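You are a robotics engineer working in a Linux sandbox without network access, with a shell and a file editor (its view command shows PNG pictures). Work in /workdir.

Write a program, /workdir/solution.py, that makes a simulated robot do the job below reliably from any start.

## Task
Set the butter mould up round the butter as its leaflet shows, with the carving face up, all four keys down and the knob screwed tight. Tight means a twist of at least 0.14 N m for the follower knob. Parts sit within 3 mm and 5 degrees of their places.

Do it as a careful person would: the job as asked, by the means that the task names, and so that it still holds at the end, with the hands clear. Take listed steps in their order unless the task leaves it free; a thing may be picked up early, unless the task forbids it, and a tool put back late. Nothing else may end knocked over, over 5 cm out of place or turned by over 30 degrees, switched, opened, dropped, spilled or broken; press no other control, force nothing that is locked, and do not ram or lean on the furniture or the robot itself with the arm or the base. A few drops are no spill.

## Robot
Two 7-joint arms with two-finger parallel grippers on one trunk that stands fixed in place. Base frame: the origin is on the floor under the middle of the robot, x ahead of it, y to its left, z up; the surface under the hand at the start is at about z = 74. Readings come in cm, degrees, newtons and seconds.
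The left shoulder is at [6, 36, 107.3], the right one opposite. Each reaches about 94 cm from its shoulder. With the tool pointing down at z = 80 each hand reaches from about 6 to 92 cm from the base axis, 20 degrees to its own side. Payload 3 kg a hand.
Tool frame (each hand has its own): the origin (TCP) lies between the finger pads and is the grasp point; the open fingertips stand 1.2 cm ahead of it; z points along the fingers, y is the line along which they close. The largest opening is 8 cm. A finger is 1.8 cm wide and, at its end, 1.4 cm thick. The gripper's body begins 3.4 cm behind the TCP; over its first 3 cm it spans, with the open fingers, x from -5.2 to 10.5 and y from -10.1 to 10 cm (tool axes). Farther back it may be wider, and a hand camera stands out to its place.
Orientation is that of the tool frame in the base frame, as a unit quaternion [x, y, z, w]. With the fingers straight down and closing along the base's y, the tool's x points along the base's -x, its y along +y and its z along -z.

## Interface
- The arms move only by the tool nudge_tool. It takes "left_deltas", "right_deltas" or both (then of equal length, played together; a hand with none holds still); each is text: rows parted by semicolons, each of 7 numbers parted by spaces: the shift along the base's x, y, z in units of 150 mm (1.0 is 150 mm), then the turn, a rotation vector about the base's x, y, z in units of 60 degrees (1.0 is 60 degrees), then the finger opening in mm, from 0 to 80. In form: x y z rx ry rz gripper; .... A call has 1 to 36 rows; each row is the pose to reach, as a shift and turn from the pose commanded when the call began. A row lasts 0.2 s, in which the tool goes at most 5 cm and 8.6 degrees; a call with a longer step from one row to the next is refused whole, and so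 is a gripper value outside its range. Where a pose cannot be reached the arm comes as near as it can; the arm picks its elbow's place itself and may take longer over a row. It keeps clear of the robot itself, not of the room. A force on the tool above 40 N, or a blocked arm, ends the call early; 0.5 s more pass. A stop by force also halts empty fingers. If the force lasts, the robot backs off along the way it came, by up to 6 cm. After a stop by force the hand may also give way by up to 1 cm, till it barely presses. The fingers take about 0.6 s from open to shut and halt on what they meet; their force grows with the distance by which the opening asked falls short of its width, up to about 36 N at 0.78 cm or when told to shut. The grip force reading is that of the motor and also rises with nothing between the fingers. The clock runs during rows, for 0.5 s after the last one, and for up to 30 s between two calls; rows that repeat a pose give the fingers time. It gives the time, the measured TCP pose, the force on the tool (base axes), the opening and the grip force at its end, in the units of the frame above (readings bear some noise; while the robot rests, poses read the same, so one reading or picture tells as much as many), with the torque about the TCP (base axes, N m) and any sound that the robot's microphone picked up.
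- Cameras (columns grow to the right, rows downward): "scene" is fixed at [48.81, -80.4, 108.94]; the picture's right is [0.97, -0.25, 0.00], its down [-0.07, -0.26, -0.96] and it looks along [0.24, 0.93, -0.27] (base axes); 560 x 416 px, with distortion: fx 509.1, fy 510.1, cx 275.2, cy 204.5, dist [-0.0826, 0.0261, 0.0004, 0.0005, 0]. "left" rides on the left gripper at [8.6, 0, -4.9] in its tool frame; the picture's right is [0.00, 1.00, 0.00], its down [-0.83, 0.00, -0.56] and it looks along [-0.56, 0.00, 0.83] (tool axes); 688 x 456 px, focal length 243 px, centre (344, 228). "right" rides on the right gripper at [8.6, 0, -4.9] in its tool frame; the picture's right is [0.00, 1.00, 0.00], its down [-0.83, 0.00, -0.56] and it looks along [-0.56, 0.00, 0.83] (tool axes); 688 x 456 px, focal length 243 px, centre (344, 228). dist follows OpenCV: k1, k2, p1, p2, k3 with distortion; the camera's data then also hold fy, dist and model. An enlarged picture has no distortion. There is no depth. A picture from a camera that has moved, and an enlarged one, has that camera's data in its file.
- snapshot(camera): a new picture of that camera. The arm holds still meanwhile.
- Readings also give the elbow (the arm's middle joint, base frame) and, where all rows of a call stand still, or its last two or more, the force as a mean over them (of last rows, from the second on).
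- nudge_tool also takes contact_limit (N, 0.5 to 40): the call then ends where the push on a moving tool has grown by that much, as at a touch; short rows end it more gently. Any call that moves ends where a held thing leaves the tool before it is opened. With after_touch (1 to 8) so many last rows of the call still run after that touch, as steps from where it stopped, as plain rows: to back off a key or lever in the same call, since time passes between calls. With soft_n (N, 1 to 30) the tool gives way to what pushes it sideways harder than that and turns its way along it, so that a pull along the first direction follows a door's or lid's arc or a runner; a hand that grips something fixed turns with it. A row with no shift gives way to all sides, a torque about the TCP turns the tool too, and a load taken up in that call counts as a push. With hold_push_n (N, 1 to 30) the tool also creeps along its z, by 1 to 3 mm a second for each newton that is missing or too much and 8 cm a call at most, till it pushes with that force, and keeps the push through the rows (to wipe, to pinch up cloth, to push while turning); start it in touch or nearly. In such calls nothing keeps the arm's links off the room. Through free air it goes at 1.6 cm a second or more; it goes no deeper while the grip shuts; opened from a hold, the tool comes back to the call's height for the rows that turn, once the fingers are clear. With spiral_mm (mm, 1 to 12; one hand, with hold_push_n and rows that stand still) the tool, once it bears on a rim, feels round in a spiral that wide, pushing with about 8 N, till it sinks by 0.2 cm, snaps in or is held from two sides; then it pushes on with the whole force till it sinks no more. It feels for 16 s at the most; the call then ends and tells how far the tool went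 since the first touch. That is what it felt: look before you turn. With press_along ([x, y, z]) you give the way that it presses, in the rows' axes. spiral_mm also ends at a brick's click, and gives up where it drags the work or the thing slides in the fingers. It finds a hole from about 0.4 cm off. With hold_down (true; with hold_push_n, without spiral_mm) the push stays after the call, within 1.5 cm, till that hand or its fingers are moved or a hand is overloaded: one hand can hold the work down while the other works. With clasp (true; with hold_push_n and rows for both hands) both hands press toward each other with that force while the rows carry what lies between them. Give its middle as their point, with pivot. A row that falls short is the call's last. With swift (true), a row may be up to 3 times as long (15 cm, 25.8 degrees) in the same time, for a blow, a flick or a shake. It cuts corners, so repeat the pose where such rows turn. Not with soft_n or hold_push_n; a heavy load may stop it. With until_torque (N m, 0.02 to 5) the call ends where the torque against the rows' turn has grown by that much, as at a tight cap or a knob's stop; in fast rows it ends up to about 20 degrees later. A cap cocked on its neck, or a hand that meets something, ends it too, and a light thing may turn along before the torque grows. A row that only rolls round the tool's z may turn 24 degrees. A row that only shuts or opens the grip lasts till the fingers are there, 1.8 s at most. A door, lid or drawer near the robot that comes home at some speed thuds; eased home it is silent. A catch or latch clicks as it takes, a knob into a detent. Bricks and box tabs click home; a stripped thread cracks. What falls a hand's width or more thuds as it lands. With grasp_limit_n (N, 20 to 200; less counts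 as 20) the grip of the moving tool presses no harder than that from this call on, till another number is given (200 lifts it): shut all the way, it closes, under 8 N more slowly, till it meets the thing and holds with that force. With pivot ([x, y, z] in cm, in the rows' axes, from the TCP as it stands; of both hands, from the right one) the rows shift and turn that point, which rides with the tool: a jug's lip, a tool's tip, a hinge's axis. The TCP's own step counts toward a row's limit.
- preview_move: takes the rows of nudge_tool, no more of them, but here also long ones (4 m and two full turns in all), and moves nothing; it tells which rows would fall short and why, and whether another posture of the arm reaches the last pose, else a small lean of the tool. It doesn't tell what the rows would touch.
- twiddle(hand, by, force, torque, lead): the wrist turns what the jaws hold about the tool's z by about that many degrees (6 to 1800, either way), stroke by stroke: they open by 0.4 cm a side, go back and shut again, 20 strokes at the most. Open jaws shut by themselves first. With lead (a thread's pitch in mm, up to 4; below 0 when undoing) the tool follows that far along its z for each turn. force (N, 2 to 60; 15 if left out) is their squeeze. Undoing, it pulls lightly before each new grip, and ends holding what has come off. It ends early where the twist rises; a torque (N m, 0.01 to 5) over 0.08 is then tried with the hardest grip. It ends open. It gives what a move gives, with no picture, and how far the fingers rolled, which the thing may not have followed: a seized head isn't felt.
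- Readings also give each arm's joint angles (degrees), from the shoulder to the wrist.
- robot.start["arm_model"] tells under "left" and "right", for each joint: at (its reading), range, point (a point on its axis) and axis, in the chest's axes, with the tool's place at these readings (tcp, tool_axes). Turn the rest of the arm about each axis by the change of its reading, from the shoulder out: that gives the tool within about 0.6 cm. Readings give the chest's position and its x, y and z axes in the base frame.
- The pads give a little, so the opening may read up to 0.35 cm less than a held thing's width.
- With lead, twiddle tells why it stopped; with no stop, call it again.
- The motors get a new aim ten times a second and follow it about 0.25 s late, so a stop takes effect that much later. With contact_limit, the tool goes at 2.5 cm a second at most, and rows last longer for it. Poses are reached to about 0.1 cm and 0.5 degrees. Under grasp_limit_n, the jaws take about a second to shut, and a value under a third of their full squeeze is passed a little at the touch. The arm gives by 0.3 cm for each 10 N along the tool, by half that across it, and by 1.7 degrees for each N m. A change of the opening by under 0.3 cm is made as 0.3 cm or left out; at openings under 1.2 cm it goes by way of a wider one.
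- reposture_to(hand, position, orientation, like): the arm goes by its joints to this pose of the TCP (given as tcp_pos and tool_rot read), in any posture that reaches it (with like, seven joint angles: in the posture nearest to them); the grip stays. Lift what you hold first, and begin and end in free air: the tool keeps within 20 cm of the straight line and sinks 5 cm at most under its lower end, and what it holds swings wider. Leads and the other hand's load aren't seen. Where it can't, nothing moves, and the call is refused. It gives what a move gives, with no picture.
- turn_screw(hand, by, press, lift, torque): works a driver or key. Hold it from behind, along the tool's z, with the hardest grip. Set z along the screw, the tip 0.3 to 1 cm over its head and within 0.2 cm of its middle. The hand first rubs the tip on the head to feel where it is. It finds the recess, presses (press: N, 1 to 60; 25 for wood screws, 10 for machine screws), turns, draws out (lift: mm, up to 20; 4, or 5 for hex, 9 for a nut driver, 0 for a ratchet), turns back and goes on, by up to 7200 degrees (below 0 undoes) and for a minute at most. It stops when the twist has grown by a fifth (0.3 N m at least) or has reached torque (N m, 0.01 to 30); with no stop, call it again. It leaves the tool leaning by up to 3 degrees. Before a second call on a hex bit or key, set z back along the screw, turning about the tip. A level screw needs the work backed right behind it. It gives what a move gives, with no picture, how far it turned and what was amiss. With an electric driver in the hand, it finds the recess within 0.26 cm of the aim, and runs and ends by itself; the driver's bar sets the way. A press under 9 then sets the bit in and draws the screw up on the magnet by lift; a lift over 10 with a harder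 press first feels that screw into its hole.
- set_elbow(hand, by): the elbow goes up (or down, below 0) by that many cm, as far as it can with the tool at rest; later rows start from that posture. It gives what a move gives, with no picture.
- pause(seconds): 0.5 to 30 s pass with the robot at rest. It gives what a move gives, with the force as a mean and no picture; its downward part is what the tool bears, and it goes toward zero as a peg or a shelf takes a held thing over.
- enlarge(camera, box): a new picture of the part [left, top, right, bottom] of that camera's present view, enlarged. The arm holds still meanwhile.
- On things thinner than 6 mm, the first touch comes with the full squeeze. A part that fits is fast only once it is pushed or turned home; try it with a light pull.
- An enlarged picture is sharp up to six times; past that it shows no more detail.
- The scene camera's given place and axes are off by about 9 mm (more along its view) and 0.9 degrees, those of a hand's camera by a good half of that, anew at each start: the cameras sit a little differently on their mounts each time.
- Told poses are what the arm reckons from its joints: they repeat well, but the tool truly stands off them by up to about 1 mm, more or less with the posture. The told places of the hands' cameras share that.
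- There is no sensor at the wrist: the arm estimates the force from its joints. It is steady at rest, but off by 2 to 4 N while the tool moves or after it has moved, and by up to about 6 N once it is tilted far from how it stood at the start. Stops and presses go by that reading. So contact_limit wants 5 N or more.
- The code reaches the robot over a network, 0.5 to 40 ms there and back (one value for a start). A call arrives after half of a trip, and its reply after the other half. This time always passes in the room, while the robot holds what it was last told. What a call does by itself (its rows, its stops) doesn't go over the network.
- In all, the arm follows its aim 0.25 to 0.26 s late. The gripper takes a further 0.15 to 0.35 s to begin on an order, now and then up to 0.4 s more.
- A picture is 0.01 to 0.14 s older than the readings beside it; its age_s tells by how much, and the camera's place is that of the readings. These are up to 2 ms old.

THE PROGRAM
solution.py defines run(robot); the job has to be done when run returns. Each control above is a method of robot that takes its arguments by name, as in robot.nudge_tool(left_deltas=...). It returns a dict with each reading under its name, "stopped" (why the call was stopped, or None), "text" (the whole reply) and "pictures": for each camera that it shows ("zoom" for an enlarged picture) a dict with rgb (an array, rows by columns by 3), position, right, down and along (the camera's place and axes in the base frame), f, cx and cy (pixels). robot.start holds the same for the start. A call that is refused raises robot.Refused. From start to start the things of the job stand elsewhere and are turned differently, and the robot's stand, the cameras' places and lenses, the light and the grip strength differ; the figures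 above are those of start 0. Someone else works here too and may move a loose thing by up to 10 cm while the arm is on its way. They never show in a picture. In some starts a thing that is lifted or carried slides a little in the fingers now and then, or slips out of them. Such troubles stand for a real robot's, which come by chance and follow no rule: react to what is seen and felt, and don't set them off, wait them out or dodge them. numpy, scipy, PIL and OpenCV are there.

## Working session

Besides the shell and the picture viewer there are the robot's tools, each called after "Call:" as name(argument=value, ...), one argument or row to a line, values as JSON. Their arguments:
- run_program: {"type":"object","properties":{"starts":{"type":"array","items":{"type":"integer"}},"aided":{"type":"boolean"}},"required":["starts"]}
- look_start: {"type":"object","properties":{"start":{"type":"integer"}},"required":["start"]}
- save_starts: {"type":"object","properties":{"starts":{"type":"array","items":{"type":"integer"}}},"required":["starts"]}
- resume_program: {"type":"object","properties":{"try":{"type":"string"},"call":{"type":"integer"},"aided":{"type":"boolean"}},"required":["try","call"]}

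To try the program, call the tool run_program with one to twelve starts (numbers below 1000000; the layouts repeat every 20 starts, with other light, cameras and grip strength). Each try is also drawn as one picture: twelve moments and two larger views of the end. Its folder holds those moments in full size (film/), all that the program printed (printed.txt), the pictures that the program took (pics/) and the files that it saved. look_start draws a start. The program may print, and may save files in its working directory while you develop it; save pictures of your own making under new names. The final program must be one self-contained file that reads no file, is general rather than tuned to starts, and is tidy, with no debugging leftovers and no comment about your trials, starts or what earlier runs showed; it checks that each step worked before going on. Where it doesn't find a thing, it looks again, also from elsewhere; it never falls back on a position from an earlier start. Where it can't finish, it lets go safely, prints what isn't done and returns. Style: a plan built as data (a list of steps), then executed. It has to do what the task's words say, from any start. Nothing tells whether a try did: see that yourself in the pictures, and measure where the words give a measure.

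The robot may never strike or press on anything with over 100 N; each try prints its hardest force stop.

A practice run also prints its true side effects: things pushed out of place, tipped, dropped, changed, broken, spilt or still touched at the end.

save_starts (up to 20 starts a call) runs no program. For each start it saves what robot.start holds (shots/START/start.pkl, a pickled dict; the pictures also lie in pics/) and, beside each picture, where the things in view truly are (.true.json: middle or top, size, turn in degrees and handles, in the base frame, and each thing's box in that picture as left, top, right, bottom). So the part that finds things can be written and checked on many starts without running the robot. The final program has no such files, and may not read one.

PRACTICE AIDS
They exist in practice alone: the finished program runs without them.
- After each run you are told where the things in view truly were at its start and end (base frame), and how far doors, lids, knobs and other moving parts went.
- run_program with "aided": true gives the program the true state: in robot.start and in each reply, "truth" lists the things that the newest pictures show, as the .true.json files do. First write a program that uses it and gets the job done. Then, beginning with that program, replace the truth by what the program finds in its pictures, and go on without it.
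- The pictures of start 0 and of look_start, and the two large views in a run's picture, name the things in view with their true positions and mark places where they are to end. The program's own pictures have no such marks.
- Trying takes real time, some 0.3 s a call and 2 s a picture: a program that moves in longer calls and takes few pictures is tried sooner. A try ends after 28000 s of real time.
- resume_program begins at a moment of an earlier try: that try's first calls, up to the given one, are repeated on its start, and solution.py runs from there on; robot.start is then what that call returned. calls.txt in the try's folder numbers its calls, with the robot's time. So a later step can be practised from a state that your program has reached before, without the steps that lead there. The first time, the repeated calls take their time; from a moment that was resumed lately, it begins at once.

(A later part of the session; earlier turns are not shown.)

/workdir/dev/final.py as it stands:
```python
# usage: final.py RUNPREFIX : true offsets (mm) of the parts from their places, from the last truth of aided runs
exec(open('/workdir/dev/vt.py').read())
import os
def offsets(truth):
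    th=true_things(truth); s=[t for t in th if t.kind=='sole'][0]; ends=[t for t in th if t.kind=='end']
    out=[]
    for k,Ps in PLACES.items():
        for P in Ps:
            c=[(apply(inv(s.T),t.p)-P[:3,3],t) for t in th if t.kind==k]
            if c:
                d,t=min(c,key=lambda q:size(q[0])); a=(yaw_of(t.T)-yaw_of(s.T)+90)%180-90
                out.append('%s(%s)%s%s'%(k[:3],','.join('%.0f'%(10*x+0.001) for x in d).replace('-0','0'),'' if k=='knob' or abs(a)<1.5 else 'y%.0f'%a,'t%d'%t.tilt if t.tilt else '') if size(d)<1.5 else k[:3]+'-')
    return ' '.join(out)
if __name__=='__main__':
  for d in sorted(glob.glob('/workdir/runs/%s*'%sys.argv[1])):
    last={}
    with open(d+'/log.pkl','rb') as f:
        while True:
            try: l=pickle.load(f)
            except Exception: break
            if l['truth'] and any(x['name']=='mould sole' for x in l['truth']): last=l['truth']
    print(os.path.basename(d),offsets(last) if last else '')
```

```bash
cd /workdir; python3 dev/final.py 074 2>/dev/null | cut -c1-200 | grep "[3-9]\|-" | grep "(-*[3-9]\|,-*[3-9]\|[a-z]-" ; grep -H "closings" runs/07[34]*/log.txt | sed 's#runs/##; s#/log.txt:##' | cut -c1-150; awk '/> fit_part butter/{c=1} /> hang/{c=0} c' runs/074_start188/log.txt | cut -c1-260 | grep -v "confirm" | head -20
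```

```text
074_start212 end(0,-1,0) end(0,0,0) pla(0,0,0) but(0,4,0) sid(1,0,0) sid- key- key- key- key- fol- kno-
073_start180  closings 24N n32 5.20>5.10/3.0 5.20>5.24/1.4 5.20>5.26/2.0 5.21>5.28/2.1 5.21>5.28/2.4 5.21>5.28/2.3 5.23>5.28/0.0 5.25>5.28/0.1 5.27>5.
073_start181  closings 32N n11 5.33>5.23/3.4 5.33>5.38/2.3 5.35>5.38/0.2 5.35>5.38/1.6 5.37>5.38/0.1 5.38>5.38/1.2 5.40>5.42/0.2 5.40>5.38/1.5 5.42>5.
073_start188  closings 42N n25 5.13>4.99/4.3 5.14>5.17/2.1 5.14>5.16/2.4 5.16>5.21/0.0 5.18>5.21/0.0 5.20>5.21/0.0 5.22>5.25/0.0 5.24>5.28/0.1 5.26>5.
073_start200  closings 32N n11 5.35>5.21/3.5 5.35>5.39/2.0 5.35>5.39/1.2 5.35>5.35/1.3 5.37>5.42/0.1 5.38>5.42/0.9 5.38>5.39/1.9 5.40>5.42/0.0 5.42>5.
073_start203  closings 43N n11 5.31>5.19/4.0 5.33>5.32/0.7 5.35>5.39/0.0 5.35>5.39/2.3 5.36>5.37/2.1 5.38>5.39/0.1 5.40>5.39/0.0 5.42>5.39/0.2 5.42>5.
073_start206  closings 41N n20 5.33>5.19/3.8 5.34>5.32/1.4 5.34>5.39/2.5 5.34>5.32/1.4 5.35>5.39/2.7 5.35>5.32/2.7 5.35>5.37/1.5 5.36>5.32/1.7 5.36>5.
074_start188  closings 42N n31 4.95>4.81/4.0 4.97>5.01/0.1 4.99>5.01/0.2 4.99>5.01/2.0 5.01>4.98/0.3 5.03>5.07/0.1 5.05>5.07/0.1 5.07>5.08/0.1 5.09>5.
074_start202  closings 36N n39 5.13>5.02/4.2 5.13>5.12/2.8 5.15>5.12/0.6 5.15>5.21/2.7 5.15>5.12/2.4 5.16>5.15/1.1 5.16>5.12/1.4 5.16>5.18/2.5 5.17>5.
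074_start204  closings 37N n15 5.33>5.19/3.7 5.34>5.31/2.3 5.34>5.34/0.9 5.34>5.31/2.4 5.35>5.34/1.4 5.35>5.34/1.8 5.35>5.37/1.9 5.35>5.40/1.5 5.37>5.
074_start205  closings 34N n11 5.33>5.20/3.8 5.33>5.36/1.7 5.35>5.41/0.3 5.35>5.38/2.2 5.37>5.41/0.1 5.38>5.41/2.0 5.40>5.41/0.0 5.40>5.41/1.6 5.42>5.
074_start207  closings 29N n9 5.35>5.23/3.3 5.35>5.40/2.2 5.36>5.40/2.3 5.38>5.42/0.2 5.40>5.42/0.1 5.42>5.42/0.2 5.44>5.40/0.2 5.44>5.40/1.0 5.46>5.5
074_start209  closings 30N n9 5.35>5.21/3.3 5.35>5.38/1.5 5.37>5.41/0.4 5.38>5.41/0.8 5.38>5.38/1.4 5.40>5.45/0.1 5.42>5.45/0.0 5.44>5.45/0.0 5.46>5.4
074_start211  closings 29N n9 5.35>5.22/3.1 5.35>5.40/1.0 5.36>5.36/1.3 5.36>5.40/2.8 5.38>5.44/0.1 5.40>5.44/0.0 5.42>5.40/0.1 5.44>5.40/0.1 5.46>5.4
074_start212  closings 43N n27 5.09>4.97/3.7 5.10>5.11/1.3 5.10>5.08/1.5 5.10>5.15/1.3 5.12>5.15/0.7 5.14>5.15/0.1 5.15>5.15/0.8 5.15>5.15/1.6 5.17>5.
074_start213  closings 42N n29 5.12>4.98/4.1 5.12>5.15/2.1 5.13>5.12/1.5 5.15>5.18/0.3 5.17>5.18/0.0 5.19>5.18/0.3 5.19>5.18/1.6 5.19>5.18/0.8 5.21>5.
074_start215  closings 31N n8 5.35>5.21/3.3 5.36>5.41/1.0 5.36>5.38/1.2 5.38>5.41/0.3 5.40>5.41/0.0 5.42>5.41/0.5 5.44>5.41/0.2 5.46>5.51/0.1
 > fit_part butter 0 call 101 t 219.3
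  examine [v34,v35] butter@[ 78.85 -28.7   77.43]/94/t0 but 150/172 true[-0.05  0.1  -0.03] 
  choose_pick butter@[ 78.85 -28.7   77.43]/94/t0 [right,G(p[0.  0.  2.3] z[ 0.  0. -1.] y[0. 1. 0.] w5.4 r0 o8.0)] J[ 65.07   0.05  47.21 -88.51] 
  closings 42N n31 4.95>4.81/4.0 4.97>5.01/0.1 4.99>5.01/0.2 4.99>5.01/2.0 5.01>4.98/0.3 5.03>5.07/0.1 5.05>5.07/0.1 5.07>5.08/0.1 5.09>5.08/0.1 5.11>5.12/0.0 5.11>5.13/1.6 5.11>5.10/1.2 5.13>5.16/0.1 5.14>5.14/2.6 5.16>5.19/0.0 5.18>5.21/0.0 5.20>5.19/0.5 5.2
  measure_hold v38 tcp[-0.12  0.02  2.48] lean[ 0. -0. -1.] but 57/63 true[-0.06  0.05 -0.04] 
  measure_hold v39 tcp[-0.12  0.02  2.63] lean[ 0. -0. -1.] but 62/66 true[-0.1   0.07  0.02] 
  measure off[ 0.03 -0.03  7.43 -0.14  0.1  -0.22] F[-0.1  0.6 -2.7] ae[0.05 0.05 0.07] 
  measure_hold v40 tcp[-0.13  0.02  2.67] lean[ 0.   -0.01 -1.  ] but 44/46 true[-0.05 -0.01 -0.04] (4s)
  measure off[0.01 0.05 0.89 0.52 0.14 0.23] F[ 0.5  0.2 -2.9] ae[-0.03  0.   -0.07] (5s)
  measure_hold v41 tcp[-0.14  0.03  2.67] lean[ 0.   -0.01 -1.  ] but 40/42 true[-0.08  0.01 -0.04] (3s)
  measure off[ 0.    0.01  0.09  0.42 -0.31 -0.26] F[-0.2  0.8 -1.8] ae[ 0.01 -0.01  0.1 ] (3s)
  grip right 6.30 gap 6.31 N 0.0
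  misfit [v42] 0.05 [ 0.03 -0.03 -0.   -0.02  0.16 -0.34] but 65/69 true[-0.12  0.07 -0.02] 
```

```bash
cd /workdir; awk '/> fit_part butter/{c=1} /> hang/{c=0} c' runs/074_start212/log.txt | cut -c1-170 | grep "misfit\|measure off" | tail -n 4;  awk '/> hang_on_tenons side 0/{c=1} /!!/{c=0} c' runs/074_start212/log.txt | cut -c1-170 | grep "^ >\|misfit\|measure off\|\*\|examine" | head -40
```

```text
  measure off[ 0.01 -0.04  7.43 -0.23 -0.23  0.18] F[-0.4  0.1 -0.4] ae[ 0.05 -0.07 -0.03] 
  measure off[ 0.01  0.    1.12 -0.13  0.12  0.17] F[ 0.1 -0.2 -1.4] ae[0.01 0.01 0.1 ] 
  measure off[-0.05  0.04 -0.02  0.24 -0.04  0.16] F[-0.4  0.5  0.4] ae[-0.06  0.03  0.05] 
  misfit [v45] 0.06 [-0.06  0.01 -0.   -0.43  0.11 -0.  ] but 64/67 true[ 0.1   0.13 -0.01] 
 > hang_on_tenons side 0 call 245 t 452.1
  measure off[ 0.01 -4.91  7.87  0.18 -0.09  0.23] F[ 0.6  0.2 -1.9] ae[-0.06 -0.02 -0.16] 
  measure off[-0.05 -4.75  1.05  0.2  -0.35  0.25] F[ 1.2 -0.5  0.6] ae[-0.01  0.03  0.09] 
  measure off[ 0.06 -4.26  0.13 -0.26 -0.08 -0.23] F[ 0.4  0.2 -0.9] ae[ 0.03 -0.07  0.01] 
  measure off[ 0.06 -2.06  0.05 -0.03  0.24 -0.08] F[ 0.2 -0.7 -0.2] ae[0.05 0.04 0.01] 
 > slide_home side 0 call 267 t 489.5
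  examine [v53,v54] sole@[65.52  0.65 75.42]/8/t0 sol 267/324 end 277/337 end 291/358 pla 93/110 but 136/147 sid 248/285 true[ 0.08  0.15 -0.02] 
  misfit [v53,v54] 2.10 [ 0.01 -0.03 -0.02 -0.08 -0.05  0.01] sid 251/285 true[ 0.1   0.11 -0.01] 
  measure off[-0.07  0.05 -0.01 -0.1  -0.17 -0.21] F[ 1.4 -1.3  0. ] ae[ 0.01 -0.05 -0.02] 
  examine [v57,v58] sole@[65.49  0.67 75.39]/8/t0 sol 290/353 end 271/333 end 276/344 pla 88/110 but 136/146 sid 233/255 true[0.11 0.13 0.01] 
  misfit [v57,v58] 0.03 [-0.    0.01 -0.02  0.3  -0.03  0.05] sid 232/255 true[0.17 0.07 0.02] 
 > hang_on_tenons side 1 call 284 t 519.4
  measure off[ 0.    4.68  7.95 -0.43 -0.26  0.18] F[1.6 0.1 1.4] ae[-0.   -0.02 -0.03] 
  measure off[ 0.01  4.8   0.94  0.28 -0.07  0.36] F[0.7 1.2 0.1] ae[ 0.05 -0.05 -0.05] 
  measure off[-0.02  4.28  0.1  -0.09  0.16 -0.21] F[ 1.2  0.6 -1.1] ae[-0.01  0.1   0.02] 
     * left [63.79  7.76 82.48] F [0.7, 0.1, -0.5] gap 1.37 43.3 ['stopped in row 5 (left hand): touch']
  measure off[ 0.04  3.52  0.1   0.02  0.12 -0.18] F[ 0.7  0.1 -0.5] ae[0.01 0.01 0.  ] 
  measure off[ 0.    4.1   0.12 -0.17 -0.36 -0.24] F[-1.3  0.3  1.3] ae[-0.06 -0.08  0.02] 
     * left [63.74  7.7  82.5 ] F [2.8, 0.8, -1.4] gap 1.37 42.8 ['stopped in row 6 (left hand): touch']
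  measure off[0.03 3.58 0.1  0.07 0.18 0.12] F[ 2.8  0.8 -1.4] ae[ 0.02  0.02 -0.02] 
  measure off[-0.04  4.2   0.06  0.09  0.15  0.13] F[ 0.8 -1.3 -0.5] ae[-0.04 -0.05 -0.02] 
     * left [63.77  7.67 82.3 ] F [1.4, 2.5, -0.4] gap 1.37 42.8 ['stopped in row 5 (left hand): touch']
  measure off[ 0.06  3.53 -0.1  -0.08 -0.12  0.04] F[ 1.4  2.5 -0.4] ae[ 0.   -0.01  0.  ] 
  measure off[-0.11  4.15  0.07  0.1  -0.14 -0.12] F[-0.7  0.4  0.2] ae[-0.13 -0.08 -0.04] 
     * left [63.82  7.55 82.64] F [1.0, 0.3, 1.4] gap 1.37 42.8 ['stopped in row 6 (left hand): touch']
  measure off[ 0.09  3.58  0.23  0.06 -0.11 -0.02] F[1.  0.3 1.4] ae[ 0.02  0.01 -0.02] 
  measure off[-0.07  4.21  0.02 -0.3   0.12 -0.04] F[ 0.3 -0.2 -0.9] ae[-0.07  0.01 -0.09] 
     * left [63.95  7.45 82.55] F [1.2, 1.2, -0.1] gap 1.37 43.6 ['stopped in row 5 (left hand): touch']
  measure off[ 0.21  3.51  0.13 -0.05 -0.14 -0.04] F[ 1.2  1.2 -0.1] ae[0.   0.01 0.01] 
  measure off[-0.1   4.18  0.08  0.32  0.24 -0.13] F[ 1.5  0.1 -0.4] ae[-0.09 -0.02 -0.11] 
     * left [63.8   7.48 82.47] F [1.5, 1.2, 0.3] gap 1.37 42.8 ['stopped in row 5 (left hand): touch']
  measure off[ 0.06  3.52  0.1  -0.11 -0.16 -0.02] F[1.5 1.2 0.3] ae[0.   0.   0.03] 
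  measure off[-0.12  4.11  0.06  0.04 -0.17 -0.18] F[ 1.3 -0.8 -0.6] ae[-0.1  -0.13 -0.07] 
```

```bash
cd /workdir; ls; wc -l src/*.py; ls runs | tail -15
```

```text
__pycache__
dev
leaflets.pkl
mont.py
pics
runs
shots
solution.py
src
src_ctx11_start
src_ctx12_start
src_ctx9_start
start0
tab.py
truths.pkl
v
   231 src/a_geom.py
   174 src/b_parts.py
   367 src/c_vision.py
   223 src/d_arm.py
   269 src/e_grasp.py
   210 src/f_bench.py
   512 src/g_job.py
    38 src/h_run.py
  2024 total
073_start181
073_start188
073_start200
073_start203
073_start206
074_start188
074_start202
074_start204
074_start205
074_start207
074_start209
074_start211
074_start212
074_start213
074_start215
```

```bash
cd /workdir; cat src/d_arm.py
```

```text
# ---------------------------------------------------------------- the arms

DOWN = np.diag([-1.0, 1.0, -1.0])
LENS = pose((8.6, 0, -4.9), rot(Y, -34.22) @ rot(Z, 90))
UPPER_ARM, FOREARM, FOREARM_DROOP, WRIST_BACK, WRIST_ASIDE = 32.66, 39.28, 12.1, 20.7, 8.8
LEAST_JAW_STEP, SOFT_GRIP_N, WEAK_JAWS_N = 0.31, 3.0, 23.3
ROW_UNITS = np.repeat([15.0, 60.0], 3)


class Trouble(Exception):
    """Something did not go as planned."""


def square_to(v, axis):
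    return unit(v - (v @ axis) * axis)


def lean_and_yaw(T):
    """The tool's orientation as a yaw of the downward tool and then a lean (a rotation vector)."""
    lean = unit(np.cross(-Z, T[:3, 2])) * np.degrees(np.arccos(np.clip(-T[2, 2], -1, 1)))
    return lean, yaw_of(rot(lean, -1.0) @ T[:3, :3] @ DOWN)


def tool_at(p, yaw=0.0, lean=(0, 0, 0)):
    return pose(p, rot(lean, 1.0) @ rot(Z, yaw) @ DOWN)


def backed(T, by):
    return shifted(T, -by * T[:3, 2])


class Hand:
    def __init__(self, robot, name, readings):
        self.robot, self.name, self.readings = robot, name, readings
        self.side = 1 if name == "left" else -1
        chest = pose(readings["chest position"], np.transpose(readings["chest axes"]))
        self.shoulder = apply(chest, readings["arm_model"][name]["point"][0])
        self.parking = tool_at((52, 44 * self.side, TABLE + 32))
        self.reading_error = np.zeros(6)
        self.aim, self.opening = self.tool, min(self.gap, 8.0)
        self.mount = Mount()
        self.held, self.hold, self.width = None, None, 0.0

    @property
    def tool(self):
        R = Rotation.from_quat(self.readings[self.name + "_tool_rot"]).as_matrix()
        return moved(pose(self.readings[self.name + "_tcp_pos"], R), self.reading_error)

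    @property
    def gap(self):
        return self.readings[self.name + "_finger_gap"]

    @property
    def force(self):
        return np.array(self.readings[self.name + "_ft_force"])

    @property
    def grip_force(self):
        return self.readings[self.name + "_grip_force"]

    @property
    def has_lost_hold(self):
        return self.gap < max(self.width - 0.9, self.width / 2) or self.grip_force < 1.0

    @property
    def is_parked(self):
        return size(step_between(self.aim, self.parking)) < 2

    def bodies(self, T):
        return gripper(T, self.opening) + ([(self.held.shape, T @ self.hold)] if self.held else [])

    def posture(self, T):
        """With the elbow up: the wrist's distance from the shoulder, and the angles of the last three joints."""
        z = T[:3, 2]
        flange = T[:3, 3] - WRIST_BACK * z - self.shoulder
        back = square_to(-flange, z)
        for _ in range(3):
            wrist = flange + WRIST_ASIDE * back
            stretch = size(wrist)
            dip = np.arccos(min(1.0, (FOREARM ** 2 + stretch ** 2 - UPPER_ARM ** 2) / (2 * FOREARM * stretch)))
            dip += np.radians(FOREARM_DROOP)
            forearm = np.cos(dip) * wrist / stretch - np.sin(dip) * square_to(Z, wrist / stretch)
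            back = square_to(-forearm, z)
        twist = self.side * np.degrees(np.arctan2(back @ T[:3, 1], back @ T[:3, 0]))
        roll, bend = np.degrees(np.arccos(np.clip([square_to(z, forearm) @ square_to(-Z, forearm), forearm @ z], -1, 1)))
        return stretch, roll, bend, (twist + 225) % 360 - 225

    def reaches(self, T, spare=0.0):
        stretch, roll, bend, twist = self.posture(T)
        return 30 < stretch < 71.2 - spare and roll < min(70 + bend / 2, 3 * bend) and 15 < bend < 150 and -188 < twist < 98

    def take_in(self, reply):
        self.readings.update(reply)
        if self.held:
            self.held.move_to(self.tool @ self.hold)
        return reply

    def follow(self, poses, **options):
        """Goes through the poses, one a row; returns why it was stopped, or None."""
        while poses:
            count = 1
            while count < min(len(poses), 36) and size(step_between(self.aim, poses[count])[3:]) < 170:
                count += 1
            rows = [np.r_[step_between(self.aim, T) / ROW_UNITS, 10 * self.opening] for T in poses[:count]]
            text = "; ".join(" ".join(f"{v:.5f}" for v in row) for row in rows)
            stopped = self.take_in(self.robot.nudge_tool(**{self.name + "_deltas": text}, **options))["stopped"]
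            self.aim = self.tool if stopped else poses[count - 1]
            if stopped:
                return stopped
            poses = poses[count:]
        return None

    def route(self, stations, pace):
        return [T for A, B in zip((self.aim,) + stations, stations) for T in self.way(A, B, pace)]

    def way(self, A, B, pace=4.0):
        """Poses from A to B along a straight line, turning the way that the last joint allows."""
        (lean_a, yaw_a), (lean_b, yaw_b) = lean_and_yaw(A), lean_and_yaw(B)
        twist = self.side * (self.posture(B)[3] - self.posture(A)[3])
        turn = yaw_b - yaw_a + 360 * round((twist - yaw_b + yaw_a) / 360)
        count = int(max(size(B[:3, 3] - A[:3, 3]) / pace, (abs(turn) + size(lean_b - lean_a)) / min(8.0, 5 * pace))) + 1
        return [tool_at(A[:3, 3] + u * (B[:3, 3] - A[:3, 3]), yaw_a + u * turn, lean_a + u * (lean_b - lean_a))
                for u in np.arange(1, count + 1) / count]

    def feel(self, *stations, limit=8.0, pace=0.5):
        """Goes slowly by way of the stations and stops at a touch; returns whether it was stopped."""
        return self.follow(self.route(stations, pace), contact_limit=limit) is not None

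    def reach_in(self, *stations):
        """Feels its way to the last station, trying once more after a touch; returns whether it got there."""
        if self.feel(*stations):
            self.feel(stations[-1])
        return size((self.tool - stations[-1])[:3, 3]) < 0.3

    def go(self, *stations, pace=4.0):
        """Goes through free air by way of the stations."""
        for _ in range(3):
            stopped = self.follow(self.route(stations, pace))
            if stopped:
                raise Trouble(f"the {self.name} hand {stopped}")
            if is_near(self.tool, stations[-1], 0.2, 1.0):
                return
            self.aim, stations = self.tool, stations[-1:]
        raise Trouble(f"the {self.name} hand did not get where it was sent")

    def unwind(self):
        """Goes to the parking place by the joints, in a posture like that of the start."""
        self.take_in(self.robot.reposture_to(hand=self.name, position=self.parking[:3, 3].tolist(),
                                             orientation=Rotation.from_matrix(self.parking[:3, :3]).as_quat().tolist(),
                                             like=self.robot.start[self.name + "_joint angles"]))
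        self.aim = self.tool

    def grip(self, opening, **options):
        self.opening = float(np.clip(opening, 0, 8))
        self.follow([self.aim], **options)

    def open_if_empty(self):
        if not self.held:
            self.opening = 8.0

    def squeeze(self, opening):
        """Opens, and shuts to that opening by a last step that is the least the jaws make; returns grip forces read in turn."""
        at = self.aim
        self.grip(opening + 1.0, grasp_limit_n=20)
        for self.opening, T in ((opening + LEAST_JAW_STEP, backed(at, 0.2)), (opening, at)):
            self.follow([T])
            time.sleep(0.8)
        forces = []
        while len(forces) < 4 and min(forces, default=np.inf) > SOFT_GRIP_N - 0.7:
            self.take_in(self.robot.pause(seconds=0.5))
            forces.append(self.grip_force)
        return forces

    def grip_gently(self, width, strength):
        """Shuts on something soft again and again, each time further, until it holds.

        Jaws that are stopped well short of the opening asked may answer with most of their force, so strong ones
        go on by a hair at a time once they touch. Weak ones hold only with a deep squeeze, and go there at once.
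        """
        weak, least = strength < WEAK_JAWS_N, width - 0.52
        opening, enough = (width - 0.22, SOFT_GRIP_N) if weak else (width + 0.06, min(SOFT_GRIP_N, 0.12 * strength))
        for _ in range(10 if weak else 120):
            forces = self.squeeze(opening)
            if len(forces) == 4 and np.mean(forces) > enough and np.ptp(forces) < 2.5 and opening < width - 0.03:
                return
            opening = (opening + least) / 2 if weak else max(least, opening - (0.003 if forces[-1] > 0.7 else 0.02))
        raise Trouble("the fingers get no hold")

    def window(self, points):
        """The part of the camera's picture that holds the points; None where that is nearly all of it."""
        wide = self.robot.start["pictures"][self.name]
        q = apply(inv(self.tool @ LENS), points)
        pixels = q[:, :2] / np.maximum(q[:, 2:], 0.1) * wide["f"] + [wide["cx"], wide["cy"]]
        frame = np.array(np.shape(wide["rgb"])[1::-1])
        low, high = np.clip(pixels.min(0) - 20, 0, frame), np.clip(pixels.max(0) + 20, 0, frame)
        share = max(0.25, ((high - low) / frame).max())
        corner = np.clip((low + high - share * frame) / 2, 0, (1 - share) * frame)
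        return [int(v) for v in np.r_[corner, corner + share * frame]] if share < 0.8 else None

    def view(self, other, points=None):
        """A picture of this hand's camera, enlarged round the points if any are given.

        From then on the tool's pose is reckoned as the camera's is, so that it agrees with what is seen.
        """
        window = points is not None and self.window(points)
        if window:
            picture = self.robot.enlarge(camera=self.name, box=window)["pictures"]["zoom"]
        else:
            picture = self.robot.snapshot(camera=self.name)["pictures"][self.name]
        own = fingers(self.tool, self.gap) + [(PALM, backed(self.tool, 0.3))]
        view = View(picture, self.mount, own + gripper(other.tool, other.gap))
        self.aim = view.told @ inv(LENS)
        self.reading_error += step_between(self.tool, self.aim)
        self.take_in({})
        return view


def viewpoint(target, distance, heading, slant=22.0):
    """The tool pose whose camera sees the target clear of the fingers, its line of sight slanting toward the heading."""
    R = rot(Z, heading) @ rot(Y, -slant) @ rot(Z, 90) @ rot(X, 180)
    return pose(target - distance * R[:, 2], R @ rot(X, -12)) @ inv(LENS)
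```

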